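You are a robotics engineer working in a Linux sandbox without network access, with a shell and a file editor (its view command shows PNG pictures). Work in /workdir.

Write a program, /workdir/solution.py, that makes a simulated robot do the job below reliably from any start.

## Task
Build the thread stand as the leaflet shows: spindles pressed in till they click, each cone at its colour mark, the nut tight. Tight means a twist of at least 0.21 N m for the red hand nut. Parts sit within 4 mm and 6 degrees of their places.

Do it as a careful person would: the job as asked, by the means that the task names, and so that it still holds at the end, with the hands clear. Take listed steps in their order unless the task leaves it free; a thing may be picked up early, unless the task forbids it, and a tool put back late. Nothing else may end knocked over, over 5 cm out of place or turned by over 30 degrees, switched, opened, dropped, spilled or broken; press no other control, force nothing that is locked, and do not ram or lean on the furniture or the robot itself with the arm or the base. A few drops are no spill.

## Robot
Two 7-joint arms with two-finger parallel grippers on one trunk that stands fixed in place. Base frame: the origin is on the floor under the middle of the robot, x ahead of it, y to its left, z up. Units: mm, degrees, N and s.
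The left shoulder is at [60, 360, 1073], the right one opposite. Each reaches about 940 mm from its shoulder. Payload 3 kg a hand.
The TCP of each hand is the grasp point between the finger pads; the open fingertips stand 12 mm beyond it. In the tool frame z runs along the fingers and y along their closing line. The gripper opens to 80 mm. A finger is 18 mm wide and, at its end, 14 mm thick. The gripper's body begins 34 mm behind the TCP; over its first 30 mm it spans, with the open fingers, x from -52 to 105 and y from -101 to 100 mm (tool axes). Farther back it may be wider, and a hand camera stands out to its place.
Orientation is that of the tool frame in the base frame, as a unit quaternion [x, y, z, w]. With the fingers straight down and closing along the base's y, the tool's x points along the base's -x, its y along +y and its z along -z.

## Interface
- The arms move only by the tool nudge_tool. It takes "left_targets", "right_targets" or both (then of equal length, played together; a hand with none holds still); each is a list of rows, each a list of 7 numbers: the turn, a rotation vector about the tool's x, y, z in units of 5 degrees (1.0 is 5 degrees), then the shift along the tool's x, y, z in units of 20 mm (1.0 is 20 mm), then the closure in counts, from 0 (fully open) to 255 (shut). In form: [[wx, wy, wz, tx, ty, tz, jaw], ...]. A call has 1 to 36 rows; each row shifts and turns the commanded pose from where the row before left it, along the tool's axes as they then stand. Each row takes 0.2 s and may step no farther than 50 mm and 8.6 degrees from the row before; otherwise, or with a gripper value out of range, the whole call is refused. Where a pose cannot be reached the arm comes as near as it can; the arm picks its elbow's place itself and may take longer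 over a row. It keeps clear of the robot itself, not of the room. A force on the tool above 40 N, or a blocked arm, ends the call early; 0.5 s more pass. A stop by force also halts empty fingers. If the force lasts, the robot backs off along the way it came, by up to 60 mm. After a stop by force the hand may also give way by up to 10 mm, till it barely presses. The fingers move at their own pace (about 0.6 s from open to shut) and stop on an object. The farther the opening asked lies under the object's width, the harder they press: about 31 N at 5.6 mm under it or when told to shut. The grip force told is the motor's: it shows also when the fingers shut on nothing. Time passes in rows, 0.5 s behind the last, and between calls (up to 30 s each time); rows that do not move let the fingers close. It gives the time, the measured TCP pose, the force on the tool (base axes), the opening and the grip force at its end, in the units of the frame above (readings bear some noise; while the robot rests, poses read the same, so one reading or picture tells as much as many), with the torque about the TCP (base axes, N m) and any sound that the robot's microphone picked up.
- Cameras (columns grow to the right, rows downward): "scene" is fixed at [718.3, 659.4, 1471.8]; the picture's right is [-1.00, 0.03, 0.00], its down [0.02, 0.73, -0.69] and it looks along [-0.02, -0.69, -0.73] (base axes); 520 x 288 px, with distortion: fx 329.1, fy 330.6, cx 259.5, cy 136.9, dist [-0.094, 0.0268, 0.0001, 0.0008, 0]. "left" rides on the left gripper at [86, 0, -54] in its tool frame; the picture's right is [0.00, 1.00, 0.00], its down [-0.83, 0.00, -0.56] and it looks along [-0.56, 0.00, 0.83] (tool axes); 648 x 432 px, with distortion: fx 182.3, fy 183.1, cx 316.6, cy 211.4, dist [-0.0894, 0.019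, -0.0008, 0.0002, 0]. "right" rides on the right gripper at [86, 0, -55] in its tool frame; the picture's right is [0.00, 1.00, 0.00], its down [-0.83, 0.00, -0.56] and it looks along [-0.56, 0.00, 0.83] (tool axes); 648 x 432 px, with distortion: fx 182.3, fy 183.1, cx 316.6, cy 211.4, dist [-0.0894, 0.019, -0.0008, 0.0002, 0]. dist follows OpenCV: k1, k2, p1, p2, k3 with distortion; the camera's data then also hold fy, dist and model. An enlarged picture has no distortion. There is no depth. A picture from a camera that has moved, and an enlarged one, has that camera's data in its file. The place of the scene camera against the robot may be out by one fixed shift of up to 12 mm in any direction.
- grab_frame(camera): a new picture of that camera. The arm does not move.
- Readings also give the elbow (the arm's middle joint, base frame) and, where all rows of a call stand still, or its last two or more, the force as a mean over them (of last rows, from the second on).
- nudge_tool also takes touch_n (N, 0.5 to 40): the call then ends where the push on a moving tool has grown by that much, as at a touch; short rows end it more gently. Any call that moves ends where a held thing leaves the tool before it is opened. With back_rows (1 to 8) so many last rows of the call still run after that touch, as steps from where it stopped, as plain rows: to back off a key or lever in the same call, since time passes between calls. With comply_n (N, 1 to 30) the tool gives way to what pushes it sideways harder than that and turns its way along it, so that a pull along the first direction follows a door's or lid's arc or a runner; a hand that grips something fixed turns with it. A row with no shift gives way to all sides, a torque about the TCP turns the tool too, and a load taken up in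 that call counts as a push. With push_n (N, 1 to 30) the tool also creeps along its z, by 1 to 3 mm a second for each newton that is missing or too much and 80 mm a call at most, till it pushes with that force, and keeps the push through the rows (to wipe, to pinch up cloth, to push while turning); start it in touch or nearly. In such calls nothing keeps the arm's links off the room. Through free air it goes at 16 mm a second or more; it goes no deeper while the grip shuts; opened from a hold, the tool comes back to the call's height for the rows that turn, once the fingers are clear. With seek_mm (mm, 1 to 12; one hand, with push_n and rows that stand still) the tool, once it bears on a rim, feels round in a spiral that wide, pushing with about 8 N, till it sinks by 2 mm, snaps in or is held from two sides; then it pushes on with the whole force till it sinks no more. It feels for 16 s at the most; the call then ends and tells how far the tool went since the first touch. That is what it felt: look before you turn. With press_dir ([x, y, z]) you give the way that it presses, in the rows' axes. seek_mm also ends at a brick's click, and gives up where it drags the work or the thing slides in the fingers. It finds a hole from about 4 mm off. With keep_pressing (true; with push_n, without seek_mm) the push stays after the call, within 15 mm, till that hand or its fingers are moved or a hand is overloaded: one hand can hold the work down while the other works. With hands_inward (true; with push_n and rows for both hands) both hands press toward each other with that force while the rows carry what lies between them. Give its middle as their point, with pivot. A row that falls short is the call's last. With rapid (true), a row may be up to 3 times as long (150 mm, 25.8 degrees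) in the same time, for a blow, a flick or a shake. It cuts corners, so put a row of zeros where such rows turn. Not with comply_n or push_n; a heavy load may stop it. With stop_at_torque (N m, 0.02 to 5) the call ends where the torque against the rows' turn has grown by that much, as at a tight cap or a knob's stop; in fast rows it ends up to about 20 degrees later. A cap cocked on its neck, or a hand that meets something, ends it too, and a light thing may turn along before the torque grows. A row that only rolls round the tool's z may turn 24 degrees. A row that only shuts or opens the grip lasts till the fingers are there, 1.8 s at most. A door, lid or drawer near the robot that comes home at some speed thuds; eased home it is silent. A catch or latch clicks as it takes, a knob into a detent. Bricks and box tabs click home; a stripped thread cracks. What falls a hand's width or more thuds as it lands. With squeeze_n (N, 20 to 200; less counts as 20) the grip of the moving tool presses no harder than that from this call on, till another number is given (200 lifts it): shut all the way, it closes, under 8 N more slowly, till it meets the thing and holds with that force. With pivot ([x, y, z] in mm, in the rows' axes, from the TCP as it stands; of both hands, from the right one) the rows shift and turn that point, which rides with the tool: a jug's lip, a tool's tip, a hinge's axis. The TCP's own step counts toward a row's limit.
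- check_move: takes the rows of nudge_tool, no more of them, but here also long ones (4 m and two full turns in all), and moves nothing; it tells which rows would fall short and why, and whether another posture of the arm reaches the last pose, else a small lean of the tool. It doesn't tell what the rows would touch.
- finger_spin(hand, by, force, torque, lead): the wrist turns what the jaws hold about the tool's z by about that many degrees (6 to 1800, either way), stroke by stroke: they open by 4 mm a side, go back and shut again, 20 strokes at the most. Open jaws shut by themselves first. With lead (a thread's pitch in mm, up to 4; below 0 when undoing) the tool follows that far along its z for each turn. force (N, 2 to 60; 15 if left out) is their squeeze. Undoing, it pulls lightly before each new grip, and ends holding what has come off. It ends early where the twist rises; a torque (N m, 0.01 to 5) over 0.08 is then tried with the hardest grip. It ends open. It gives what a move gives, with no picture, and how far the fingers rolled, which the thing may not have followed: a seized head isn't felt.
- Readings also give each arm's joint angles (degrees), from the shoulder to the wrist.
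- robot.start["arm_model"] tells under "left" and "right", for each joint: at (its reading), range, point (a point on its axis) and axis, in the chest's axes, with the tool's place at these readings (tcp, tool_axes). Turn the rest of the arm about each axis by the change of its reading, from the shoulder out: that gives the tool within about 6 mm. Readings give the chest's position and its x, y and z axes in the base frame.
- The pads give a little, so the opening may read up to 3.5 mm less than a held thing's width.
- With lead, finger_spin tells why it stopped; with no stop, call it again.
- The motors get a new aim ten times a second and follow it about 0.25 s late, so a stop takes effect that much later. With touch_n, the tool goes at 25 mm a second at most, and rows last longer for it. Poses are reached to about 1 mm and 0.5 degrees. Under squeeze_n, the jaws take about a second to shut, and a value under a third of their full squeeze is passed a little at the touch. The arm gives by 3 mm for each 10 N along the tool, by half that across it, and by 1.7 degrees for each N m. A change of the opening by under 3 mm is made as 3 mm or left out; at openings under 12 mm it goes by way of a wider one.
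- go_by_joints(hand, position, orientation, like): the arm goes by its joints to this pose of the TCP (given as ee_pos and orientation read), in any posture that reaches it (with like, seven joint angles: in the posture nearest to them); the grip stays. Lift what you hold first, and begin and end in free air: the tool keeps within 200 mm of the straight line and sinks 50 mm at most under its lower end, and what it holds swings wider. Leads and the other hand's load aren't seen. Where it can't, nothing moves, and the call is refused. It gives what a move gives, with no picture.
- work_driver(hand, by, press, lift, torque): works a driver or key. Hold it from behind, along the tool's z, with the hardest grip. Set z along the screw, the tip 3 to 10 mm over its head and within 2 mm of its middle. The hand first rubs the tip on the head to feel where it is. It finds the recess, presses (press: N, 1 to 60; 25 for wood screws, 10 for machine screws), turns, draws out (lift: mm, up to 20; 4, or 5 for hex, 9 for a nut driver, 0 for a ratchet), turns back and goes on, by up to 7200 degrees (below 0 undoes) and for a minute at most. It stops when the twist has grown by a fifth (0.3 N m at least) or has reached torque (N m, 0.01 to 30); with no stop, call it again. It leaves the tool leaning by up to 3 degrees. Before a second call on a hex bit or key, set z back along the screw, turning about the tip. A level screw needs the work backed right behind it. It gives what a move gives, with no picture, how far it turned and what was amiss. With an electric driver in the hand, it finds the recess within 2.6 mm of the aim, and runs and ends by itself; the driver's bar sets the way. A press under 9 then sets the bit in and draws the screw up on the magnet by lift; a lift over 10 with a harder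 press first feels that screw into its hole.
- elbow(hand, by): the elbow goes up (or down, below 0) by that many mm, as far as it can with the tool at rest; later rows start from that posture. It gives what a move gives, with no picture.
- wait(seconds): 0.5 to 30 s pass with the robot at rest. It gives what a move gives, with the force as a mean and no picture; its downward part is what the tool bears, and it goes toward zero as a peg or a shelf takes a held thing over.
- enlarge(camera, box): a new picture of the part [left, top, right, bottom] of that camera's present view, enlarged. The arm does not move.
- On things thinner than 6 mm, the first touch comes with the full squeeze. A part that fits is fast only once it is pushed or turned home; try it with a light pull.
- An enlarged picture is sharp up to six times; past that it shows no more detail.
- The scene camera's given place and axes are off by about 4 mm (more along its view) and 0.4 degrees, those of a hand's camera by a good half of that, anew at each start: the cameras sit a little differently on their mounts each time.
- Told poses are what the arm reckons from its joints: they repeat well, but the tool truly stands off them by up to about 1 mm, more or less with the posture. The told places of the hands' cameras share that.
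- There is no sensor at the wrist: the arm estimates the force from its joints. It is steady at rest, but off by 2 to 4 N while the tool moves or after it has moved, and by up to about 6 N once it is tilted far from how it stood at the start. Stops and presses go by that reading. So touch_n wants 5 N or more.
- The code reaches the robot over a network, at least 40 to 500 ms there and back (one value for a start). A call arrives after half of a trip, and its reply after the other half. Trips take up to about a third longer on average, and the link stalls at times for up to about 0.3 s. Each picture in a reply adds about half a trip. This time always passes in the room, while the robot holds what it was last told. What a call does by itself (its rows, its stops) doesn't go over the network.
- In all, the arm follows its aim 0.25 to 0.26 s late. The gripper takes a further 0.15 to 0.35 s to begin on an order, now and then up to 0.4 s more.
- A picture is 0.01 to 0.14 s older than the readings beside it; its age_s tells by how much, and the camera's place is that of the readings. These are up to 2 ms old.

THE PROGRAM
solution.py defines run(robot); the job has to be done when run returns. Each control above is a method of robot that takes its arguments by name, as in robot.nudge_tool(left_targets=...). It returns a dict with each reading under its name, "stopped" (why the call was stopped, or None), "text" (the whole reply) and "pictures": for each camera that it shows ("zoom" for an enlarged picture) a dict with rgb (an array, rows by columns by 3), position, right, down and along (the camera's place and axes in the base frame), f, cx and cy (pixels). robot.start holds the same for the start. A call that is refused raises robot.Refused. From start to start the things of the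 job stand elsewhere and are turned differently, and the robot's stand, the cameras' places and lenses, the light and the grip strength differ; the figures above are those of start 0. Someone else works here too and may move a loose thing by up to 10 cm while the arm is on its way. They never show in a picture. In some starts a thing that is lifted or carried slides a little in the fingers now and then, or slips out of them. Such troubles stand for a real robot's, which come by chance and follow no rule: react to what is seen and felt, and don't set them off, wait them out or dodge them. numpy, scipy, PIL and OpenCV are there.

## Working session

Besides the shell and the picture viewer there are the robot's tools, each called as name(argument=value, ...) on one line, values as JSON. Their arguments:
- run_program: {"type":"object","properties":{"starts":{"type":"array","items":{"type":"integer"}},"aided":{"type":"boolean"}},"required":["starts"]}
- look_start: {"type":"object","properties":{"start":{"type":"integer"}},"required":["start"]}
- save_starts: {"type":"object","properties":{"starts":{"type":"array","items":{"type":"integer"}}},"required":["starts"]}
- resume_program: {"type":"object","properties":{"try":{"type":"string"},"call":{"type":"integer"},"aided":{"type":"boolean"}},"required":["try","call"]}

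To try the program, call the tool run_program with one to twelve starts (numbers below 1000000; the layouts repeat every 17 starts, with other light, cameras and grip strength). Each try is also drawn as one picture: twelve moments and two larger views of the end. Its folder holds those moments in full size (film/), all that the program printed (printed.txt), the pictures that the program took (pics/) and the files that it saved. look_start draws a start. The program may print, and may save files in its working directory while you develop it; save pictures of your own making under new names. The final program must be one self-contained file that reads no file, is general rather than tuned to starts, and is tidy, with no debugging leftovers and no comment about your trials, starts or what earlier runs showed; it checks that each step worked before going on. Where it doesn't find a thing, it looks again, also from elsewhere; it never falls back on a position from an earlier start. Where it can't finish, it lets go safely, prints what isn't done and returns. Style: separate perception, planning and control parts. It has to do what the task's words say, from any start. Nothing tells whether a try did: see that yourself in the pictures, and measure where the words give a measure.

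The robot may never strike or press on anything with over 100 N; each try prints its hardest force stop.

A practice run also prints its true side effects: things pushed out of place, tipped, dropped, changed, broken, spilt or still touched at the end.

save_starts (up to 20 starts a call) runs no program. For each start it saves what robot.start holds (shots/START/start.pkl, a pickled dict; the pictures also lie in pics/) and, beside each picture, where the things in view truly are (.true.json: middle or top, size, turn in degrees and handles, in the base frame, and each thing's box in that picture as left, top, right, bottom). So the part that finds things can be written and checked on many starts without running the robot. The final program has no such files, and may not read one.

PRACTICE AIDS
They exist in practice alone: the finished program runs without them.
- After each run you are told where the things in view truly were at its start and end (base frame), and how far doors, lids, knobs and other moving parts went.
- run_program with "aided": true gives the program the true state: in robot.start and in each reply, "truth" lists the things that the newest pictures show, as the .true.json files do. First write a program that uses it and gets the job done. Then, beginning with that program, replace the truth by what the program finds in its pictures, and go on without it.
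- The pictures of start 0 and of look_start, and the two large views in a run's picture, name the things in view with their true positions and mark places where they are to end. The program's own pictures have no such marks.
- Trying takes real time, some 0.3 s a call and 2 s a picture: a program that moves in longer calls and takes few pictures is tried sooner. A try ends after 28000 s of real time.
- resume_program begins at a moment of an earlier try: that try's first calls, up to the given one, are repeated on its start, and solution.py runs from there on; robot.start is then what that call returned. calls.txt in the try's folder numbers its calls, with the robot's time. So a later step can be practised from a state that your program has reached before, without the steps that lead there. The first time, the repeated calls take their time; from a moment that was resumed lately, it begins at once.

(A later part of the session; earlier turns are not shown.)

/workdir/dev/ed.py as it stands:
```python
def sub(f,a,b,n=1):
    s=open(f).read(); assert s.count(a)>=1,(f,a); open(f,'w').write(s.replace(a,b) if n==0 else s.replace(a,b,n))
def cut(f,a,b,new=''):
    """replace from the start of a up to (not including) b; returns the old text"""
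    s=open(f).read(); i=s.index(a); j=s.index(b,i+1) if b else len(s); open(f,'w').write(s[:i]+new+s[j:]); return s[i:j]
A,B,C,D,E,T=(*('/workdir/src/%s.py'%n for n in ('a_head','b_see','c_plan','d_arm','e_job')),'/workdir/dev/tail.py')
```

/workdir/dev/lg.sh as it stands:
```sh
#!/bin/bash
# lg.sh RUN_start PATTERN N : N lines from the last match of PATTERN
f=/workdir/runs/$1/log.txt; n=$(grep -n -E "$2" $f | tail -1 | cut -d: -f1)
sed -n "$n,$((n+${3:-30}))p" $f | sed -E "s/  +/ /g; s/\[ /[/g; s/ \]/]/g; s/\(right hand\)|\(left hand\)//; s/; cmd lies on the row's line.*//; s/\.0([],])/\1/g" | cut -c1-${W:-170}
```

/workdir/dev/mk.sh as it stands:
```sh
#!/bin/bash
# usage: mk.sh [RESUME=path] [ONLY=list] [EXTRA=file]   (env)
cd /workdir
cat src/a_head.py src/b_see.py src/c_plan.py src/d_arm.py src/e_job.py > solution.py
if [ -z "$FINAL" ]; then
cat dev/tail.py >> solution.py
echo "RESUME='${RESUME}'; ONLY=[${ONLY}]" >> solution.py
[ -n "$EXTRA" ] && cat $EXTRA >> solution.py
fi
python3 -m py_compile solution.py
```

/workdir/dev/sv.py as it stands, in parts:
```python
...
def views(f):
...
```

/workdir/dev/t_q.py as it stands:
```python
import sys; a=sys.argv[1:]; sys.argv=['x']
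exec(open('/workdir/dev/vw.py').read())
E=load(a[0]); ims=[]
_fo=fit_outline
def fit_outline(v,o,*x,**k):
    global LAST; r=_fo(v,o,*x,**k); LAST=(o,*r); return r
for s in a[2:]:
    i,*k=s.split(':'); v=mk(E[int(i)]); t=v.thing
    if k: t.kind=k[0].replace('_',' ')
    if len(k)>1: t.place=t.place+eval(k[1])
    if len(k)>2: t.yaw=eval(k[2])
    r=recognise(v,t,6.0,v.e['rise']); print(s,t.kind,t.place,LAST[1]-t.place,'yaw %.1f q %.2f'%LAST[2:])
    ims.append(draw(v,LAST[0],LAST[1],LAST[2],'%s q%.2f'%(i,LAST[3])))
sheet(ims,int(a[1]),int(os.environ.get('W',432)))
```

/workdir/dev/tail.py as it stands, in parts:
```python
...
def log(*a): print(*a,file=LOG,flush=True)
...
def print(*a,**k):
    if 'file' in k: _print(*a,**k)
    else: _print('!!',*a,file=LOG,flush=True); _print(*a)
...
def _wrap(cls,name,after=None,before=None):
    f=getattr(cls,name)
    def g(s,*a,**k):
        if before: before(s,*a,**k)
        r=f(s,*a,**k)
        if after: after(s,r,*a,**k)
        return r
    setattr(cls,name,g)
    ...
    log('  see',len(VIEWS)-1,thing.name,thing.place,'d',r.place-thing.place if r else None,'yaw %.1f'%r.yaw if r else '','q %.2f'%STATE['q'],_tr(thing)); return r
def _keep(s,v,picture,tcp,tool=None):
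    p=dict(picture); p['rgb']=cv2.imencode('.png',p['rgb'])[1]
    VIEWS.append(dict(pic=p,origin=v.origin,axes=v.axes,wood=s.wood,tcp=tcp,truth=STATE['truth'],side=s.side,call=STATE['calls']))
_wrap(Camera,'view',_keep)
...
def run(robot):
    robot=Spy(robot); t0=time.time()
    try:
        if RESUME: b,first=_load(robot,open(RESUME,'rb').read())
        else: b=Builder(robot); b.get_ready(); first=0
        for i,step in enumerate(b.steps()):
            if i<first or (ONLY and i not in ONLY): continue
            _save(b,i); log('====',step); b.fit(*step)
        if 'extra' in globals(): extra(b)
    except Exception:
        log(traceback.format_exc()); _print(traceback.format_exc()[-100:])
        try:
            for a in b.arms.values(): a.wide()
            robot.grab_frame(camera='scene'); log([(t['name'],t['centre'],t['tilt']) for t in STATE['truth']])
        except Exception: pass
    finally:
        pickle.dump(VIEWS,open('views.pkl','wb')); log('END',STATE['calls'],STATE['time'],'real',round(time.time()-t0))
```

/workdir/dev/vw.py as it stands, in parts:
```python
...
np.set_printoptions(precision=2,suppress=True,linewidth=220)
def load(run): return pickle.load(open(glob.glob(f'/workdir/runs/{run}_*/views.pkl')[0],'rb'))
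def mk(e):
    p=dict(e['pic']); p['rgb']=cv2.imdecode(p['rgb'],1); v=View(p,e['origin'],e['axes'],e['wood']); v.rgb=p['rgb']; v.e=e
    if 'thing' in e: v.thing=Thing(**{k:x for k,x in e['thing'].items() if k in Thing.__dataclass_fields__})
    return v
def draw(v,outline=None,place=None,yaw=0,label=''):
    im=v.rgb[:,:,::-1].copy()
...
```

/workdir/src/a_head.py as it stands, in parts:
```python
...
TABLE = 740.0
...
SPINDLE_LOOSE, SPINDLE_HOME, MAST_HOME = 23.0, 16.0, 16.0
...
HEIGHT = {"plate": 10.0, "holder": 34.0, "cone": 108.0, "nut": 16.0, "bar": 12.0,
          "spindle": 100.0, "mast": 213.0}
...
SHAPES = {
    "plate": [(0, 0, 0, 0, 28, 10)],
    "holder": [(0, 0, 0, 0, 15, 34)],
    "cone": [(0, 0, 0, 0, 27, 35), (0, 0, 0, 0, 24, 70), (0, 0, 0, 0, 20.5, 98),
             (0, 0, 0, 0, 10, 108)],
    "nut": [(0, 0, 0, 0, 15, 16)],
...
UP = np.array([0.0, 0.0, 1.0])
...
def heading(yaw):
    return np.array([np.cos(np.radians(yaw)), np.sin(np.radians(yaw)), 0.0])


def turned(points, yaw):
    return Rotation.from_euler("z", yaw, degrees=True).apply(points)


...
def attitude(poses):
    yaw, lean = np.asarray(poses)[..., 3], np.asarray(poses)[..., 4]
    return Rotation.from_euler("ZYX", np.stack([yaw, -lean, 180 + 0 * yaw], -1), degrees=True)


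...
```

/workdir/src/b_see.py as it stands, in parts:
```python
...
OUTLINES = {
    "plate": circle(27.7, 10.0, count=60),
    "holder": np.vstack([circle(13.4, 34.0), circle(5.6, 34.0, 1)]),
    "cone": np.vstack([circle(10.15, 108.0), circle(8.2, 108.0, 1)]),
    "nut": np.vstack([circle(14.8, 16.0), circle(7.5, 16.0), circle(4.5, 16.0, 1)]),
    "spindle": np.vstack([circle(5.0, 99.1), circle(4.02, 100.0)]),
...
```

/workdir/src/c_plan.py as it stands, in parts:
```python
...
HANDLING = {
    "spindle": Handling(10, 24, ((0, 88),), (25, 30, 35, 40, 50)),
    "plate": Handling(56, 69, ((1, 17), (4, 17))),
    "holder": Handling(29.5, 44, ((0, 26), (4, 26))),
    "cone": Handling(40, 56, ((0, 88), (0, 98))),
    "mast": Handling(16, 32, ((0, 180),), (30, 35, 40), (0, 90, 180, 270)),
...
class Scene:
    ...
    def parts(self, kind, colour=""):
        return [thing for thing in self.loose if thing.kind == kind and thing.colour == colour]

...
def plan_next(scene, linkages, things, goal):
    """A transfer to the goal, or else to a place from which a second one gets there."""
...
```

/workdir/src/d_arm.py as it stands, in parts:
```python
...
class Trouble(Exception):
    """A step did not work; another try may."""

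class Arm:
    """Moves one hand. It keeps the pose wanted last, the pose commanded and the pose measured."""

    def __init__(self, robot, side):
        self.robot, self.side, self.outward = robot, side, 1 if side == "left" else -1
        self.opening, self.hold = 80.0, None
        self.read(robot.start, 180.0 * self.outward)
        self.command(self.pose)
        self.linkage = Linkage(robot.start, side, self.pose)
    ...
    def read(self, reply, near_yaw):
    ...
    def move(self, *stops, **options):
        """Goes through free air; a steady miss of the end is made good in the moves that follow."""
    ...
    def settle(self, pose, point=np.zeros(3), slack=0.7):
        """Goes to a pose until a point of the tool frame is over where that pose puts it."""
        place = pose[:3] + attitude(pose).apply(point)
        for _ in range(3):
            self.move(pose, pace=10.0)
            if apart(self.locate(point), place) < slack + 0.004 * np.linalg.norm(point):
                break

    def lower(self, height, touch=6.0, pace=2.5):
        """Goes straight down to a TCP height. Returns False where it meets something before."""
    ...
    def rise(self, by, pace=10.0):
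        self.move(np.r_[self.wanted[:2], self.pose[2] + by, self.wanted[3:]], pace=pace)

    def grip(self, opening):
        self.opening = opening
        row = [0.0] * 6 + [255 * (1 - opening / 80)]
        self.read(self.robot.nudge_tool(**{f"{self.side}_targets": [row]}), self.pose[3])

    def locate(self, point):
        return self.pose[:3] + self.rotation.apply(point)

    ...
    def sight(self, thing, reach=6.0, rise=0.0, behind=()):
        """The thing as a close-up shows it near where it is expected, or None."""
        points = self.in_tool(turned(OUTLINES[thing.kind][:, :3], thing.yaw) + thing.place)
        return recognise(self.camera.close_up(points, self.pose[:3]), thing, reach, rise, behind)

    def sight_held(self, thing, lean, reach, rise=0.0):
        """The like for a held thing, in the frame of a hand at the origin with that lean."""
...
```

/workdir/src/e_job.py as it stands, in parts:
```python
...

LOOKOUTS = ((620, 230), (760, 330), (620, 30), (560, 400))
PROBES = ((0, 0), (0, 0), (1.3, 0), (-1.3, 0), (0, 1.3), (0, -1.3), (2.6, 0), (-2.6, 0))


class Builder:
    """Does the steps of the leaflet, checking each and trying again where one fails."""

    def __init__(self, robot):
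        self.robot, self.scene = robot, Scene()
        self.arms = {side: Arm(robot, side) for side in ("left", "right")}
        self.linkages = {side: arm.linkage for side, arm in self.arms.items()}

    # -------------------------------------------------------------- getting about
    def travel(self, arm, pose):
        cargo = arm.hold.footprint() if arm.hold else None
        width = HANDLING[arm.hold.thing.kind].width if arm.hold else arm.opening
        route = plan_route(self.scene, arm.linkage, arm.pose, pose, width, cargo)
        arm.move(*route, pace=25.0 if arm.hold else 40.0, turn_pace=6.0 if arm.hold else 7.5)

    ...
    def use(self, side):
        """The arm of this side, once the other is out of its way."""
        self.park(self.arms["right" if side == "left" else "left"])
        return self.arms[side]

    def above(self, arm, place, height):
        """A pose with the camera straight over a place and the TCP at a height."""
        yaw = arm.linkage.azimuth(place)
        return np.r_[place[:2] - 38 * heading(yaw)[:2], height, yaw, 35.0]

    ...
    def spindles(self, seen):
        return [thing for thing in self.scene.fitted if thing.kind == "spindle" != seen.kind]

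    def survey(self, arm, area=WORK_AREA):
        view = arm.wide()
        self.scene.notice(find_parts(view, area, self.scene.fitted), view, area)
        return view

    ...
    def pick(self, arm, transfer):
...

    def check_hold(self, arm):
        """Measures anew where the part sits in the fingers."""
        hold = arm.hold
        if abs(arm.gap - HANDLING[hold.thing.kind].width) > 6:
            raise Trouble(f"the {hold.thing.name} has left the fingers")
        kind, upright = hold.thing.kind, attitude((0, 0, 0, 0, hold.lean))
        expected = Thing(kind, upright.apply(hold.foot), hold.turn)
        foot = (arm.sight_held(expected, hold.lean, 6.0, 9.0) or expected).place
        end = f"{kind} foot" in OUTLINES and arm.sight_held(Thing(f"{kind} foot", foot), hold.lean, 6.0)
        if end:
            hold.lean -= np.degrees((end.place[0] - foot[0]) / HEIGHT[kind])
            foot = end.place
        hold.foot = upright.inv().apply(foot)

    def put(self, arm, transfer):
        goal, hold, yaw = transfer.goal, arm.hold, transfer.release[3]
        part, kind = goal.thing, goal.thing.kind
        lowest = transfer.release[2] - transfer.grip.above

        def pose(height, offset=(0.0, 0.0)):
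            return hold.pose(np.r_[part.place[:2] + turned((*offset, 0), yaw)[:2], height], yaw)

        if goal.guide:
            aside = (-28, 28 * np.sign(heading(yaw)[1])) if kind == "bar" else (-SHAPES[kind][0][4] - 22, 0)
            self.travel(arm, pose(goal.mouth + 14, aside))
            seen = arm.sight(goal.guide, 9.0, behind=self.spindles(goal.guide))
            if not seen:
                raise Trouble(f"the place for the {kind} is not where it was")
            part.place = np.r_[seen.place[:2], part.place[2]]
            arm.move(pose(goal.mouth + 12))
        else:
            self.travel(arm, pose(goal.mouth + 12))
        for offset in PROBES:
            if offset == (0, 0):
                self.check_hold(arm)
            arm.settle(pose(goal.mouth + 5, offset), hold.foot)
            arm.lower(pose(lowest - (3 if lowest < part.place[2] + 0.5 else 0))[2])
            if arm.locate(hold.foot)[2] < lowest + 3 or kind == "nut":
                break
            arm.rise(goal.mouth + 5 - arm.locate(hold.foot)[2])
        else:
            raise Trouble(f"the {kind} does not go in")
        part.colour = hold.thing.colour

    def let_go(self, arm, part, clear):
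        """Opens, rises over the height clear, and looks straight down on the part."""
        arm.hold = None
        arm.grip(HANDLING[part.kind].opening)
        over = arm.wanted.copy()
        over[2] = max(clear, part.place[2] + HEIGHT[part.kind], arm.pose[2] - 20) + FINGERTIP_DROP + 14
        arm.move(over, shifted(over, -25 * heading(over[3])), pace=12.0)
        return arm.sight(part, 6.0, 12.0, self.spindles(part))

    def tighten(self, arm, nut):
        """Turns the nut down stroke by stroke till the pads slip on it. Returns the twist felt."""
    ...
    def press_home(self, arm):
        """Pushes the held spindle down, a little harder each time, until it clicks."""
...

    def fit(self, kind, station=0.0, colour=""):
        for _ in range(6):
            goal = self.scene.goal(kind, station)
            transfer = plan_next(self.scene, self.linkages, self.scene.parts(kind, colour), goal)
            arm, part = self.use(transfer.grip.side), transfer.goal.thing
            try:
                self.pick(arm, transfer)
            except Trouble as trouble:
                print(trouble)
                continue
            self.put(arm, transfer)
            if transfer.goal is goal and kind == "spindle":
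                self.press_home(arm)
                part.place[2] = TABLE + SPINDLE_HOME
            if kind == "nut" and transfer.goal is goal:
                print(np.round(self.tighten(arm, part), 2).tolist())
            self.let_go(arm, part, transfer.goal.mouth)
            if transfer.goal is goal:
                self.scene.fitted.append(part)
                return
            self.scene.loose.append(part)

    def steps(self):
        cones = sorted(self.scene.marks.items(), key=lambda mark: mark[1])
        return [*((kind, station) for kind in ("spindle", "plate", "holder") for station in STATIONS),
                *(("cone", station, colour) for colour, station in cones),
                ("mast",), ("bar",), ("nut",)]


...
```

```bash
cd /workdir && python3 - <<'EOF'
exec(open('/workdir/dev/ed.py').read())
cut(E,'LOOKOUTS =','class Builder','''LOOKOUTS = ((620, 230), (760, 330), (620, 30), (560, 400))
PROBES = (((0, 0), (0, 0)), ((0, 0), (1.3, 0), (-1.3, 0), (0, 1.3), (0, -1.3)),
          ((0, 0), (2.6, 0), (-2.6, 0), (1.3, 1.3), (-1.3, -1.3), (1.3, -1.3), (-1.3, 1.3)))


''')
cut(E,'    def put(','    def let_go(','''    def aim(self, arm, transfer, closely):
        """Brings the part beside its goal, and measures both the goal and the hold from there."""
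        goal, yaw = transfer.goal, transfer.release[3]
        kind, place = goal.thing.kind, goal.thing.place
        aside = (-28, 28 * np.sign(heading(yaw)[1])) if kind == "bar" else (-SHAPES[kind][0][4] - 22, 0)
        self.travel(arm, arm.hold.pose(np.r_[place[:2], goal.mouth + 14] + turned((*aside, 0), yaw), yaw))
        self.check_hold(arm, closely or kind == "mast")
        if goal.guide:
            seen = arm.sight(goal.guide, 9.0, behind=self.spindles(goal.guide))
            if not seen:
                raise Trouble(f"the place for the {kind} is not where it was")
            place[:2] = seen.place[:2]

    def put(self, arm, transfer):
        goal, hold, yaw = transfer.goal, arm.hold, transfer.release[3]
        part = goal.thing
        lowest = transfer.release[2] - transfer.grip.above
        enough = goal.mouth - 2.5 if part.kind == "nut" and goal.guide else lowest + 3

        def pose(height, offset=(0.0, 0.0)):
            return hold.pose(np.r_[part.place[:2] + turned((*offset, 0), yaw)[:2], height], yaw)

        for round_, offsets in enumerate(PROBES):
            self.aim(arm, transfer, round_ > 0)
            arm.move(pose(goal.mouth + 12), rest=0)
            for offset in offsets:
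                arm.settle(pose(goal.mouth + 5, offset), hold.foot)
                arm.lower(pose(lowest - 3 * (lowest < part.place[2] + 0.5))[2])
                if arm.locate(hold.foot)[2] < enough:
                    part.colour = hold.thing.colour
                    return
                arm.rise(goal.mouth + 5 - arm.locate(hold.foot)[2])
        raise Trouble(f"the {part.kind} does not go in")

''')
sub(E,'def check_hold(self, arm):','def check_hold(self, arm, to_foot):')
sub(E,'end = f"{kind} foot" in OUTLINES and arm','end = to_foot and f"{kind} foot" in OUTLINES and arm')
sub(E,'arm.sight_held(expected, hold.lean, 6.0, 9.0)','arm.sight_held(expected, hold.lean, 8.0, 12.0)')
cut(E,'    def fit(','    def steps(','''    def attempt(self, kind, station, colour):
        """Moves one part, to its seat or on the way there. Returns whether it is seated."""
        scene = self.scene
        if not scene.parts(kind, colour):
            self.search(kind, colour)
        goal = scene.goal(kind, station)
        transfer = plan_next(scene, self.linkages, scene.parts(kind, colour), goal)
        if not transfer:
            raise Trouble(f"no hand can bring a {kind} to its place")
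        arm, part, final = self.use(transfer.grip.side), transfer.goal.thing, transfer.goal is goal
        self.pick(arm, transfer)
        self.put(arm, transfer)
        if final and kind == "spindle":
            self.press_home(arm)
            part.place[2] = TABLE + SPINDLE_HOME
        if final and kind == "nut":
            print(np.round(self.tighten(arm, part), 2).tolist())
        self.let_go(arm, part, transfer.goal.mouth)
        (scene.fitted if final else scene.loose).append(part)
        return final

    def search(self, kind, colour):
        for (x, y), side in itertools.product(LOOKOUTS, self.arms):
            arm = self.use(side)
            self.travel(arm, np.array([x, y * arm.outward, 1020.0, 0.0, 30.0]))
            self.survey(arm)
            if self.scene.parts(kind, colour):
                return
        raise Lost(f"the {colour} {kind} is nowhere to be seen")

    def recover(self):
        for arm in self.arms.values():
            if arm.hold and arm.gap < HANDLING[arm.hold.thing.kind].width - 6:
                arm.hold = None
                arm.grip(40.0)
                below = np.r_[arm.pose[:2], TABLE]
                self.travel(arm, self.above(arm, below, max(arm.pose[2], 980.0)))
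                self.survey(arm)
            elif arm.hold:
                raise Lost("held")

    def fit(self, kind, station=0.0, colour=""):
        for _ in range(6):
            try:
                if self.attempt(kind, station, colour):
                    return
            except Trouble as trouble:
                print(trouble)
                self.recover()
        raise Lost("tries")

''')
sub(D,'class Arm:','class Lost(Exception):\n    """The job cannot go on."""\n\n\nclass Arm:')
sub(T,"""    p=dict(picture); p['rgb']=cv2.imencode('.png',p['rgb'])[1]
    VIEWS.append(""","""    _flush(); p=dict(picture); p['rgb']=cv2.imencode('.png',p['rgb'])[1]
    VIEWS.append(""")
sub(T,"def _keep(","""VF=open('views.pkl','wb')
def _flush():
    if VIEWS and VIEWS[-1]: pickle.dump(VIEWS[-1],VF); VF.flush(); VIEWS[-1]=None
def _held(s,r,th,*a,**k):
    h=s.hold
    for t in STATE['truth'] or []:
        if h.thing.kind in t['name'] and np.linalg.norm(t['centre']-s.pose[:3])<(110 if h.thing.kind=='mast' else 60) and (h.thing.kind=='cone')==('thread cone' in t['name']):
            log('  held',t['name'],'true centre in hand frame',turned(t['centre']-s.pose[:3],-s.pose[3]),'model',attitude((0,0,0,0,s.pose[4])).apply(h.foot)+HEIGHT[h.thing.kind]/2*UP,'tilt',t['tilt'])
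_wrap(Arm,'sight_held',_held)
def _lost(s):
    log('RECOVER',[(t['name'],t['centre'],t['yaw'],t['tilt']) for t in STATE['truth'] or [] if t['tilt']>3 and 'leaflet' not in t['name']])
_wrap(Builder,'recover',lambda s,r: _lost(s))
def _keep(""")
sub(T,"pickle.dump(VIEWS,open('views.pkl','wb'));","_flush();")
sub(T,"log([(t['name'],t['centre'],t['tilt']) for t in STATE['truth']])","log([(t['name'],t['centre'],t['tilt']) for t in STATE['truth'] if t['tilt']>3])")
sub(T,"'real',round(time.time()-t0))","'real',round(time.time()-t0),'cpu',round(time.process_time()))")
sub('/workdir/dev/vw.py',"def load(run): return pickle.load(open(glob.glob(f'/workdir/runs/{run}_*/views.pkl')[0],'rb'))","""def load(run):
    f=open((glob.glob(f'/workdir/runs/{run}/views.pkl') or glob.glob(f'/workdir/runs/{run}_*/views.pkl'))[0],'rb'); E=[]
    try:
        while True:
            e=pickle.load(f); E+=e if type(e) is list else [e]
    except EOFError: return E""")
EOF
ONLY=0,1,2,3,4,5,6,7,8,9,10,11,12,13,14,15,16,17 dev/mk.sh
```

```text
(no output)
```

run_program(starts=[1,2,3,5,6,7,8,9], aided=true)

```text
start 1: the program ran to its end; ended at 861 s after 375 calls; force stops 0; side effects: none; picture: runs/019_start1/film.png
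truly, at the start (base frame, mm): stand base middle [789.0, 7.0, 762.0], turned -91.0 degrees; black cone plate middle [577.0, -177.0, 745.0], turned -99.0 degrees; cone holder middle [609.0, 102.0, 757.0], turned -84.0 degrees; red thread cone middle [610.0, 306.0, 794.0], turned -113.0 degrees; black cone plate middle [623.0, -347.0, 745.0], turned -117.0 degrees; cone holder middle [682.0, 74.0, 757.0], turned -81.0 degrees; white thread cone middle [798.0, 247.0, 794.0], turned -89.0 degrees; black cone plate middle [659.0, -213.0, 745.0], turned -104.0 degrees; cone holder middle [694.0, -6.0, 757.0], turned -82.0 degrees; blue thread cone middle [767.0, 369.0, 794.0], turned -121.0 degrees; black cone plate middle [716.0, -306.0, 745.0], turned -121.0 degrees; cone holder middle [621.0, -65.0, 757.0], turned -95.0 degrees; yellow thread cone middle [699.0, 272.0, 794.0], turned -74.0 degrees; square mast middle [826.0, -203.0, 851.0], turned -79.0 degrees; thread guide bar middle [557.0, 11.0, 746.0], turned -87.0 degrees; spindle middle [835.0, -247.0, 795.0], turned -79.0 degrees
truly, at the end (base frame, mm): stand base middle [789.0, 7.0, 762.0], turned -91.0 degrees; black cone plate middle [799.0, 59.0, 777.0], turned -54.0 degrees; red thread cone middle [800.0, 129.0, 836.0], turned -69.0 degrees; black cone plate middle [794.0, -117.0, 777.0], turned -43.0 degrees; white thread cone middle [800.0, 57.0, 836.0], turned -100.0 degrees; black cone plate middle [801.0, 130.0, 777.0], turned -80.0 degrees; blue thread cone middle [794.0, -46.0, 836.0], turned -151.0 degrees; black cone plate middle [797.0, -45.0, 777.0], turned -97.0 degrees; yellow thread cone middle [793.0, -116.0, 836.0], turned -135.0 degrees; square mast middle [797.0, 7.0, 862.0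], turned -91.0 degrees; thread guide bar middle [798.0, 7.0, 952.0], turned 89.0 degrees; red hand nut middle [687.0, 136.0, 748.0], turned -104.0 degrees; leaflet middle [1009.0, 110.0, 873.0], turned -84.0 degrees; pin block middle [843.0, -291.0, 752.0], turned -79.0 degrees

start 2: the program ran to its end; ended at 844 s after 391 calls; force stops 0; side effects: none; picture: runs/019_start2/film.png
truly, at the start (base frame, mm): stand base middle [777.0, 11.0, 762.0], turned -84.0 degrees; black cone plate middle [576.0, -209.0, 745.0], turned -101.0 degrees; cone holder middle [666.0, 103.0, 757.0], turned -100.0 degrees; red thread cone middle [603.0, 319.0, 794.0], turned -85.0 degrees; black cone plate middle [617.0, -327.0, 745.0], turned -99.0 degrees; cone holder middle [635.0, 45.0, 757.0], turned -87.0 degrees; white thread cone middle [791.0, 232.0, 794.0], turned -103.0 degrees; black cone plate middle [732.0, -203.0, 745.0], turned -94.0 degrees; cone holder middle [652.0, -40.0, 757.0], turned -65.0 degrees; blue thread cone middle [716.0, 315.0, 794.0], turned -104.0 degrees; black cone plate middle [750.0, -298.0, 745.0], turned -72.0 degrees; cone holder middle [638.0, -103.0, 757.0], turned -80.0 degrees; yellow thread cone middle [694.0, 225.0, 794.0], turned -92.0 degrees; square mast middle [875.0, -238.0, 851.0], turned -99.0 degrees; thread guide bar middle [574.0, 8.0, 746.0], turned -95.0 degrees; spindle middle [868.0, -283.0, 795.0], turned -99.0 degrees
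truly, at the end (base frame, mm): stand base middle [777.0, 11.0, 762.0], turned -84.0 degrees; black cone plate middle [772.0, 135.0, 777.0], turned -71.0 degrees; red thread cone middle [773.0, 134.0, 836.0], turned -33.0 degrees; black cone plate middle [792.0, -39.0, 777.0], turned -114.0 degrees; white thread cone middle [782.0, 64.0, 836.0], turned -177.0 degrees; black cone plate middle [799.0, -111.0, 777.0], turned -98.0 degrees; blue thread cone middle [793.0, -40.0, 836.0], turned -133.0 degrees; black cone plate middle [780.0, 64.0, 777.0], turned -38.0 degrees; yellow thread cone middle [798.0, -111.0, 836.0], turned -118.0 degrees; square mast middle [785.0, 12.0, 862.0], turned -83.0 degrees; thread guide bar middle [786.0, 12.0, 952.0], turned 96.0 degrees; red hand nut middle [589.0, 257.0, 748.0], turned -93.0 degrees; leaflet middle [1000.0, 96.0, 873.0], turned -79.0 degrees; pin block middle [861.0, -327.0, 752.0], turned -99.0 degrees
the plate is no longer where it was

start 3: the program ran to its end; ended at 999 s after 437 calls; force stops 0; side effects: none; picture: runs/019_start3/film.png
truly, at the start (base frame, mm): stand base middle [822.0, -3.0, 762.0], turned -96.0 degrees; black cone plate middle [579.0, -196.0, 745.0], turned -99.0 degrees; cone holder middle [711.0, 118.0, 757.0], turned -76.0 degrees; red thread cone middle [732.0, 315.0, 794.0], turned -83.0 degrees; black cone plate middle [645.0, -307.0, 745.0], turned -101.0 degrees; cone holder middle [676.0, 25.0, 757.0], turned -72.0 degrees; white thread cone middle [881.0, 246.0, 794.0], turned -69.0 degrees; black cone plate middle [750.0, -220.0, 745.0], turned -86.0 degrees; cone holder middle [681.0, -33.0, 757.0], turned -97.0 degrees; blue thread cone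 middle [881.0, 342.0, 794.0], turned -67.0 degrees; black cone plate middle [727.0, -315.0, 745.0], turned -94.0 degrees; cone holder middle [713.0, -130.0, 757.0], turned -91.0 degrees; yellow thread cone middle [779.0, 224.0, 794.0], turned -114.0 degrees; square mast middle [834.0, -248.0, 851.0], turned -91.0 degrees; thread guide bar middle [608.0, 19.0, 746.0], turned -84.0 degrees; spindle middle [833.0, -293.0, 795.0], turned -91.0 degrees
truly, at the end (base frame, mm): stand base middle [822.0, -3.0, 762.0], turned -96.0 degrees; black cone plate middle [843.0, 120.0, 777.0], turned -74.0 degrees; red thread cone middle [841.0, 119.0, 836.0], turned -49.0 degrees; black cone plate middle [819.0, -127.0, 777.0], turned -15.0 degrees; white thread cone middle [836.0, 48.0, 836.0], turned -80.0 degrees; black cone plate middle [836.0, 48.0, 777.0], turned -20.0 degrees; blue thread cone middle [826.0, -55.0, 836.0], turned -98.0 degrees; black cone plate middle [826.0, -55.0, 777.0], turned -74.0 degrees; cone holder middle [842.0, 119.0, 799.0], turned -71.0 degrees; yellow thread cone middle [819.0, -127.0, 836.0], turned -138.0 degrees; square mast middle [830.0, -3.0, 862.0], turned -96.0 degrees; thread guide bar middle [831.0, -4.0, 952.0], turned 84.0 degrees; spindle middle [842.0, 120.0, 806.0], turned -2.0 degrees; red hand nut middle [667.0, 268.0, 748.0], turned -67.0 degrees; leaflet middle [1038.0, 13.0, 873.0], turned -87.0 degrees; pin block middle [832.0, -338.0, 752.0], turned -91.0 degrees
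the fingers did not close on the holder
the holder is no longer where it was
the hand was stopped on its way
the hand was stopped on its way

start 5: the program ran to its end; ended at 835 s after 369 calls; force stops 0; side effects: none; picture: runs/019_start5/film.png
truly, at the start (base frame, mm): stand base middle [779.0, 26.0, 762.0], turned -89.0 degrees; black cone plate middle [591.0, -207.0, 745.0], turned -108.0 degrees; cone holder middle [637.0, 85.0, 757.0], turned -98.0 degrees; red thread cone middle [712.0, 317.0, 794.0], turned -122.0 degrees; black cone plate middle [611.0, -326.0, 745.0], turned -71.0 degrees; cone holder middle [660.0, 24.0, 757.0], turned -96.0 degrees; white thread cone middle [843.0, 251.0, 794.0], turned -101.0 degrees; black cone plate middle [708.0, -222.0, 745.0], turned -94.0 degrees; cone holder middle [655.0, -45.0, 757.0], turned -83.0 degrees; blue thread cone middle [924.0, 318.0, 794.0], turned -71.0 degrees; black cone plate middle [770.0, -322.0, 745.0], turned -98.0 degrees; cone holder middle [623.0, -127.0, 757.0], turned -105.0 degrees; yellow thread cone middle [697.0, 235.0, 794.0], turned -94.0 degrees; square mast middle [850.0, -264.0, 851.0], turned -83.0 degrees; thread guide bar middle [559.0, 27.0, 746.0], turned -94.0 degrees; spindle middle [855.0, -308.0, 795.0], turned -83.0 degrees
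truly, at the end (base frame, mm): stand base middle [779.0, 26.0, 762.0], turned -89.0 degrees; black cone plate middle [785.0, 149.0, 777.0], turned -124.0 degrees; red thread cone middle [786.0, 151.0, 836.0], turned -81.0 degrees; black cone plate middle [789.0, -98.0, 777.0], turned -5.0 degrees; white thread cone middle [788.0, 78.0, 836.0], turned -110.0 degrees; black cone plate middle [788.0, -26.0, 777.0], turned -73.0 degrees; blue thread cone middle [788.0, -27.0, 836.0], turned -100.0 degrees; black cone plate middle [786.0, 78.0, 777.0], turned -102.0 degrees; yellow thread cone middle [790.0, -99.0, 836.0], turned -118.0 degrees; square mast middle [787.0, 26.0, 862.0], turned -89.0 degrees; thread guide bar middle [787.0, 26.0, 952.0], turned 91.0 degrees; red hand nut middle [592.0, 251.0, 748.0], turned -81.0 degrees; leaflet middle [1106.0, -49.0, 873.0], turned -88.0 degrees

start 6: the program ran to its end; ended at 666 s after 324 calls; force stops 0; side effects: ts blue is still touched; picture: runs/019_start6/film.png
truly, at the start (base frame, mm): stand base middle [800.0, 20.0, 762.0], turned -93.0 degrees; black cone plate middle [607.0, -184.0, 745.0], turned -79.0 degrees; cone holder middle [575.0, 20.0, 757.0], turned -83.0 degrees; red thread cone middle [672.0, 364.0, 794.0], turned -62.0 degrees; black cone plate middle [598.0, -296.0, 745.0], turned -81.0 degrees; cone holder middle [680.0, 64.0, 757.0], turned -74.0 degrees; white thread cone middle [836.0, 250.0, 794.0], turned -61.0 degrees; black cone plate middle [730.0, -216.0, 745.0], turned -115.0 degrees; cone holder middle [669.0, -36.0, 757.0], turned -91.0 degrees; blue thread cone middle [791.0, 355.0, 794.0], turned -74.0 degrees; black cone plate middle [765.0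, -331.0, 745.0], turned -121.0 degrees; cone holder middle [671.0, -99.0, 757.0], turned -90.0 degrees; yellow thread cone middle [727.0, 263.0, 794.0], turned -106.0 degrees; square mast middle [854.0, -234.0, 851.0], turned -89.0 degrees; thread guide bar middle [621.0, 8.0, 746.0], turned -90.0 degrees; spindle middle [855.0, -279.0, 795.0], turned -89.0 degrees
truly, at the end (base frame, mm): stand base middle [800.0, 20.0, 762.0], turned -93.0 degrees; black cone plate middle [814.0, 144.0, 777.0], turned -42.0 degrees; cone holder middle [814.0, 143.0, 799.0], turned -65.0 degrees; red thread cone middle [672.0, 364.0, 794.0], turned -62.0 degrees; black cone plate middle [806.0, -32.0, 777.0], turned -60.0 degrees; cone holder middle [806.0, -32.0, 799.0], turned -82.0 degrees; white thread cone middle [836.0, 250.0, 794.0], turned -61.0 degrees; black cone plate middle [802.0, -104.0, 777.0], turned -58.0 degrees; blue thread cone middle [762.0, -10.0, 922.0], turned -102.0 degrees; black cone plate middle [811.0, 72.0, 777.0], turned -89.0 degrees; cone holder middle [811.0, 72.0, 799.0], turned -77.0 degrees; yellow thread cone middle [802.0, -104.0, 836.0], turned -129.0 degrees; square mast middle [853.0, -235.0, 851.0], turned -90.0 degrees; thread guide bar middle [621.0, 8.0, 746.0], turned -90.0 degrees; spindle middle [814.0, 143.0, 806.0], turned -66.0 degrees; spindle middle [811.0, 72.0, 806.0], turned -61.0 degrees
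the hand was stopped on its way
the plate is no longer where it was
the place for the cone is not where it was
(s,*a,**k)
  File "solution.py", line 1200, in recover
    raise Lost("held")
<run_path>.Lost: held

start 7: the program ran to its end; ended at 863 s after 381 calls; force stops 0; side effects: none; picture: runs/019_start7/film.png
truly, at the start (base frame, mm): stand base middle [770.0, 7.0, 762.0], turned -93.0 degrees; black cone plate middle [648.0, -182.0, 745.0], turned -124.0 degrees; cone holder middle [644.0, 85.0, 757.0], turned -82.0 degrees; red thread cone middle [728.0, 332.0, 794.0], turned -107.0 degrees; black cone plate middle [591.0, -278.0, 745.0], turned -75.0 degrees; cone holder middle [640.0, 16.0, 757.0], turned -80.0 degrees; white thread cone middle [892.0, 150.0, 794.0], turned -98.0 degrees; black cone plate middle [730.0, -210.0, 745.0], turned -90.0 degrees; cone holder middle [621.0, -39.0, 757.0], turned -86.0 degrees; blue thread cone middle [814.0, 313.0, 794.0], turned -62.0 degrees; black cone plate middle [708.0, -302.0, 745.0], turned -74.0 degrees; cone holder middle [670.0, -102.0, 757.0], turned -88.0 degrees; yellow thread cone middle [789.0, 223.0, 794.0], turned -85.0 degrees; square mast middle [808.0, -246.0, 851.0], turned -83.0 degrees; thread guide bar middle [569.0, -57.0, 746.0], turned -86.0 degrees; spindle middle [813.0, -290.0, 795.0], turned -83.0 degrees
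truly, at the end (base frame, mm): stand base middle [770.0, 7.0, 762.0], turned -93.0 degrees; black cone plate middle [785.0, 130.0, 777.0], turned -103.0 degrees; red thread cone middle [785.0, 129.0, 836.0], turned -75.0 degrees; black cone plate middle [776.0, -46.0, 777.0], turned -28.0 degrees; white thread cone middle [783.0, 58.0, 836.0], turned -106.0 degrees; black cone plate middle [772.0, -117.0, 777.0], turned -90.0 degrees; blue thread cone middle [777.0, -47.0, 836.0], turned -95.0 degrees; black cone plate middle [782.0, 59.0, 777.0], turned -47.0 degrees; cone holder middle [785.0, 129.0, 799.0], turned -70.0 degrees; yellow thread cone middle [774.0, -119.0, 836.0], turned -108.0 degrees; square mast middle [779.0, 6.0, 862.0], turned -93.0 degrees; thread guide bar middle [779.0, 6.0, 952.0], turned 87.0 degrees; spindle middle [785.0, 130.0, 806.0], turned -6.0 degrees; red hand nut middle [646.0, 139.0, 748.0], turned -59.0 degrees; leaflet middle [1063.0, 32.0, 873.0], turned -95.0 degrees; pin block middle [818.0, -335.0, 752.0], turned -83.0 degrees

start 8: the program ran to its end; ended at 363 s after 170 calls; force stops 0; side effects: ts plate1 is still touched; picture: runs/019_start8/film.png
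truly, at the start (base frame, mm): stand base middle [811.0, 9.0, 762.0], turned -80.0 degrees; black cone plate middle [606.0, -189.0, 745.0], turned -90.0 degrees; cone holder middle [628.0, 90.0, 757.0], turned -61.0 degrees; red thread cone middle [581.0, 308.0, 794.0], turned -101.0 degrees; black cone plate middle [620.0, -304.0, 745.0], turned -83.0 degrees; cone holder middle [686.0, 49.0, 757.0], turned -78.0 degrees; white thread cone middle [839.0, 234.0, 794.0], turned -91.0 degrees; black cone plate middle [685.0, -218.0, 745.0], turned -96.0 degrees; cone holder middle [642.0, -39.0, 757.0], turned -94.0 degrees; blue thread cone middle [881.0, 317.0, 794.0], turned -78.0 degrees; black cone plate middle [736.0, -343.0, 745.0], turned -80.0 degrees; cone holder middle [623.0, -125.0, 757.0], turned -100.0 degrees; yellow thread cone middle [720.0, 243.0, 794.0], turned -79.0 degrees; square mast middle [834.0, -220.0, 851.0], turned -92.0 degrees; thread guide bar middle [563.0, -5.0, 746.0], turned -84.0 degrees; spindle middle [833.0, -265.0, 795.0], turned -92.0 degrees
truly, at the end (base frame, mm): stand base middle [811.0, 9.0, 762.0], turned -80.0 degrees; black cone plate middle [810.0, 62.0, 777.0], turned -60.0 degrees; cone holder middle [628.0, 90.0, 757.0], turned -61.0 degrees; red thread cone middle [581.0, 308.0, 794.0], turned -101.0 degrees; black cone plate middle [818.0, -43.0, 927.0], turned -68.0 degrees; cone holder middle [686.0, 49.0, 757.0], turned -78.0 degrees; white thread cone middle [839.0, 234.0, 794.0], turned -91.0 degrees; black cone plate middle [798.0, 133.0, 777.0], turned -71.0 degrees; cone holder middle [642.0, -39.0, 757.0], turned -94.0 degrees; blue thread cone middle [881.0, 317.0, 794.0], turned -78.0 degrees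; black cone plate middle [736.0, -343.0, 745.0], turned -80.0 degrees; cone holder middle [623.0, -125.0, 757.0], turned -100.0 degrees; yellow thread cone middle [720.0, 243.0, 794.0], turned -79.0 degrees; square mast middle [834.0, -220.0, 851.0], turned -92.0 degrees; thread guide bar middle [563.0, -5.0, 746.0], turned -84.0 degrees; spindle middle [841.0, -111.0, 806.0], turned -117.0 degrees
the hand fell short of its place
(s,*a,**k)
  File "solution.py", line 1200, in recover
    raise Lost("held")
<run_path>.Lost: held

start 9: the program ran to its end; ended at 1011 s after 383 calls; force stops 0; side effects: none; picture: runs/019_start9/film.png
truly, at the start (base frame, mm): stand base middle [797.0, 15.0, 762.0], turned -80.0 degrees; black cone plate middle [622.0, -194.0, 745.0], turned -68.0 degrees; cone holder middle [674.0, 85.0, 757.0], turned -87.0 degrees; red thread cone middle [682.0, 366.0, 794.0], turned -81.0 degrees; black cone plate middle [636.0, -345.0, 745.0], turned -72.0 degrees; cone holder middle [670.0, 18.0, 757.0], turned -83.0 degrees; white thread cone middle [813.0, 234.0, 794.0], turned -99.0 degrees; black cone plate middle [703.0, -218.0, 745.0], turned -87.0 degrees; cone holder middle [673.0, -40.0, 757.0], turned -106.0 degrees; blue thread cone middle [758.0, 347.0, 794.0], turned -96.0 degrees; black cone plate middle [718.0, -298.0, 745.0], turned -88.0 degrees; cone holder middle [668.0, -116.0, 757.0], turned -91.0 degrees; yellow thread cone middle [681.0, 233.0, 794.0], turned -98.0 degrees; square mast middle [848.0, -266.0, 851.0], turned -103.0 degrees; thread guide bar middle [601.0, 26.0, 746.0], turned -82.0 degrees; spindle middle [838.0, -310.0, 795.0], turned -103.0 degrees
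truly, at the end (base frame, mm): stand base middle [797.0, 15.0, 762.0], turned -80.0 degrees; black cone plate middle [783.0, 139.0, 777.0], turned -33.0 degrees; red thread cone middle [783.0, 137.0, 836.0], turned -37.0 degrees; black cone plate middle [815.0, -35.0, 777.0], turned -77.0 degrees; white thread cone middle [796.0, 70.0, 836.0], turned -144.0 degrees; black cone plate middle [797.0, 68.0, 777.0], turned -35.0 degrees; blue thread cone middle [816.0, -36.0, 836.0], turned -141.0 degrees; black cone plate middle [827.0, -106.0, 777.0], turned -9.0 degrees; yellow thread cone middle [826.0, -105.0, 836.0], turned -123.0 degrees; square mast middle [805.0, 16.0, 862.0], turned -80.0 degrees; thread guide bar middle [601.0, 26.0, 746.0], turned -82.0 degrees; red hand nut middle [588.0, 218.0, 748.0], turned -56.0 degrees; pin block middle [828.0, -354.0, 752.0], turned -103.0 degrees
the holder is no longer where it was
the bar is no longer where it was
the bar is no longer where it was
the bar is no longer where it was
the bar is no longer where it was
the bar is no longer where it was
the bar is no longer where it was
~~~~~^^^^^^^
  File "solution.py", line 1210, in fit
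    raise Lost("tries")
<run_path>.Lost: tries
```

```bash
cd /workdir; for d in runs/019_*; do echo $d; grep -E "^END|!!|RECOVER" $d/log.txt | cut -c1-200; done
```

```text
runs/019_start1
END 375 860.6 real 631 cpu 103
runs/019_start2
!! the plate is no longer where it was
RECOVER []
END 391 843.7 real 681 cpu 108
runs/019_start3
!! the fingers did not close on the holder
RECOVER []
!! the holder is no longer where it was
RECOVER []
!! the hand was stopped on its way
RECOVER []
!! the hand was stopped on its way
RECOVER []
END 437 998.6 real 727 cpu 120
runs/019_start5
END 369 834.9 real 621 cpu 102
runs/019_start6
!! the hand was stopped on its way
RECOVER []
!! the plate is no longer where it was
RECOVER []
!! the place for the cone is not where it was
END 324 664.6 real 514 cpu 92
runs/019_start7
END 381 862.3 real 666 cpu 105
runs/019_start8
!! the hand fell short of its place
END 170 361.5 real 276 cpu 46
runs/019_start9
!! the holder is no longer where it was
RECOVER []
!! the bar is no longer where it was
RECOVER []
!! the bar is no longer where it was
RECOVER []
!! the bar is no longer where it was
RECOVER []
!! the bar is no longer where it was
RECOVER []
!! the bar is no longer where it was
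RECOVER []
!! the bar is no longer where it was
RECOVER []
END 383 1006.0 real 688 cpu 128
```

```bash
cd /workdir && cat > dev/dg.py <<'EOF'
import sys,re,glob,numpy as np
def short(l,w=150):
    l=re.sub(r'\s+',' ',l.strip()).replace('[ ','[').replace(' ]',']'); l=re.sub(r'\.0([],])',r'\1',l); l=re.sub(r"\((right|left) hand\)|; the commanded.*|; cmd .*",'',l); return l[:w]
vec=lambda s: np.array(s.split(),float)
for d in sorted(sum((glob.glob('/workdir/runs/'+a+'*') for a in sys.argv[1:]),[]),key=lambda d:(d.split('/')[-1][:3],int(d.split('start')[-1]))):
    L=open(d+'/log.txt').read().split('\n'); print('##',d.split('/')[-1],L[-2]); step=''; 
    for l in L:
        out=None
        if l.startswith('===='): step=re.sub(r"[()' ]|\.0",'',l[5:])[:12]
        elif l.startswith('!!') or l.startswith('NOTE') or (l.startswith('RECOVER') and len(l)>12): out=short(l,200)
        elif l.startswith('  see'):
            q=float(re.search(r' q (\S+)',l)[1]); m=re.search(r' d \[(.*?)\]',l)
            if not m or np.abs(vec(m[1])).max()>4: out=short(l,120)
        elif l.startswith('  held'):
            a,b=[vec(x) for x in re.findall(r'\[(.*?)\]',l)]; t=int(l.split()[-1])
            if np.abs(a-b).max()>2.5 or t>2: out='held off %s tilt %d'%((a-b).round(1),t)
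        elif re.search(r'left the tool|out of reach|heard: (?!snap)|blocked|above 40|slid',l): out=short(re.sub(r' F \[.*?\] T \S+','',l),190)
        if out: print(' ',step,out)
EOF
python3 dev/dg.py 019
```

```text
## 019_start1 END 375 860.6 real 631 cpu 103
  holder,52 see 58 holder [799.9 60.2 782.] d [2.9 -0.1 11.2] yaw -1.0 q 0.53 [([799, 59], [782, 816], -55, 0)]
  holder,-52 see 63 holder [797.2 -43.8 782.] d None q 0.49 [([796, -45], [782, 816], -87, 0)]
  holder,-124 see 68 holder [793.6 -116.6 782.] d None q 0.49 [([793, -117], [782, 816], -116, 0)]
  bar, see 96 bar [558.1 17.2 740.] d [-0.9 -4.8 0.] yaw 3.0 q 0.82 [([557, 11], [740, 752], -87, 0)]
## 019_start2 END 391 843.7 real 681 cpu 108
  spindle,-124 see 26 spindle [1. -0. -88.3] d [1.6 0. -17.5] yaw -10.0 q 0.61 []
  spindle,-124 held off [  0.5   0.3 -20. ] tilt 0
  plate,124 !! the plate is no longer where it was
  plate,52 see 37 plate [0.8 -0. -17.3] d [-0.7 0.1 -4.5] yaw -5.0 q 0.71 []
  plate,52 held off [-0.5  0.8 -4.8] tilt 0
  plate,-52 see 42 plate [0.9 -0. -16.6] d [-0.1 0. -4.5] yaw -5.0 q 0.66 []
  plate,-52 held off [-0.7 -0.1 -5.1] tilt 1
  holder,124 see 54 holder [772.9 136. 782.] d None q 0.47 [([772, 135], [782, 816], -83, 0)]
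  holder,-52 see 64 holder [792.5 -38.9 782.] d None q 0.50 [([791, -39], [782, 816], -60, 0)]
  cone,-124,ye held off [ 0.  -0.1 -3.8] tilt 1
  mast, see 97 mast [785.5 11.8 756.] d [0.7 0.1 4.2] yaw 6.6 q 0.55 [([785, 12], [756, 969], -83, 0)]
## 019_start3 END 437 998.6 real 727 cpu 120
  holder,124 !! the fingers did not close on the holder
  holder,124 !! the holder is no longer where it was
  holder,52 see 66 holder [835.7 47.6 782.] d None q 0.46 [([836, 48], [782, 816], -67, 0)]
  holder,-124 see 76 holder [821.4 -126.2 782.] d None q 0.43 [([819, -127], [782, 816], -93, 0)]
  cone,-124,ye 302 l [776.1 -102.1 958.3 -30.5 40.] e [1.7 326.1 -16.5 20.5 0.] g 0.0 ['stopped in row 5 : the held thing left the tool
  cone,-124,ye !! the hand was stopped on its way
  cone,-124,ye 314 l [776.3 -102.2 958. -30.5 40.] e [6.6 301. 0. 18.4 -0.] g 0.0 ['heard: thud', 'stopped in row 8 : the held thing left the tool
  cone,-124,ye !! the hand was stopped on its way
## 019_start5 END 369 834.9 real 621 cpu 102
  plate,124 held off [4.1 0.2 0.5] tilt 1
  holder,-52 see 63 holder [789.2 -26. 782.] d None q 0.48 [([789, -27], [782, 816], -100, 0)]
## 019_start6 END 324 664.6 real 514 cpu 92
  spindle,124 28 r [858.7 -414.6 877.3 -5. 50.] e [-0.6 -0.4 -10.5 0. 0.2] g 0.0 ['stopped in row 7 : the held thing left the tool
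  spindle,124 !! the hand was stopped on its way
  spindle,-52 see 24 spindle [-0.2 -0. -87.6] d None q 0.37 []
  spindle,-52 see 26 spindle [-0.2 -0. -87.6] d [0.1 -0. -9.2] yaw 70.0 q 0.63 []
  plate,124 !! the plate is no longer where it was
  plate,-124 see 53 plate [3.7 -0. -17.3] d [1.9 -0. -5.5] yaw 35.0 q 0.75 []
  plate,-124 held off [ 1.9  0.6 -6.8] tilt 11
  holder,124 see 60 holder [814.1 143. 782.] d None q 0.38 [([814, 143], [782, 816], -65, 0)]
  holder,52 see 65 holder [811.7 72.2 782.] d None q 0.44 [([811, 72], [782, 816], -77, 0)]
  holder,-52 see 70 holder [806.9 -31.9 782.] d None q 0.48 [([806, -32], [782, 816], -82, 0)]
  cone,-52,blu see 84 holder [805.5 -32.7 782.] d None q 0.48 [([806, -32], [782, 816], -82, 0)]
  cone,-52,blu !! the place for the cone is not where it was
## 019_start7 END 381 862.3 real 666 cpu 105
  holder,124 see 53 holder [786.4 128. 782.] d None q 0.32 [([785, 130], [782, 816], -70, 0)]
  holder,-52 see 63 holder [775.5 -46.2 782.] d None q 0.29 [([776, -45], [782, 816], -58, 0)]
## 019_start8 END 170 361.5 real 276 cpu 46
  plate,-52 162 r [829.1 -40.3 885. 15. 20.4] e [-11.4 -3.3 -0.1 0.1 0.] g 54.5 ['right hand out of reach, approached as far as the arm can: row 2 (row 2: joint 1 at its end (1 is at the shoulder); shor
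  plate,-52 163 r [829.1 -40.3 878. 15. 20.4] e [-11.4 -3.3 7.3 0.2 0.] g 54.5 ['right hand out of reach, approached as far as the arm can: row 1 (row 1: joint 1 at its end (1 is at the shoulder); short
  plate,-52 164 r [829.1 -40.3 878. 15. 20.4] e [-11.4 -3.2 7.3 0.2 0.] g 54.5 ['right hand out of reach, approached as far as the arm can: row 1 (row 1: joint 1 at its end (1 is at the shoulder); short
  plate,-52 165 r [829.1 -40.3 878. 15. 20.4] e [-11.4 -3.3 7.3 0.2 0.] g 54.5 ['right hand out of reach, approached as far as the arm can: row 1 (row 1: joint 1 at its end (1 is at the shoulder); short
  plate,-52 166 r [829.1 -40.3 824.4 15. 20.4] e [-11.3 -3.3 60.7 0.2 0.] g 54.5 touch ['right hand out of reach, approached as far as the arm can: row 1 (row 1: joint 1 at its end (1 is at the shoulder
  plate,-52 !! the hand fell short of its place
## 019_start9 END 383 1006.0 real 688 cpu 128
  holder,-52 see 60 holder [674. -39.5 740.] d None q 0.16 []
  holder,-52 !! the holder is no longer where it was
  bar, !! the bar is no longer where it was
  bar, see 100 bar [588.5 88.2 740.] d None q 0.47 []
  bar, !! the bar is no longer where it was
  bar, see 102 bar [743.4 -306.5 740.] d None q 0.20 []
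  bar, !! the bar is no longer where it was
  bar, !! the bar is no longer where it was
  bar, see 106 bar [590.7 96.8 740.] d None q 0.42 []
  bar, !! the bar is no longer where it was
  bar, !! the bar is no longer where it was
```

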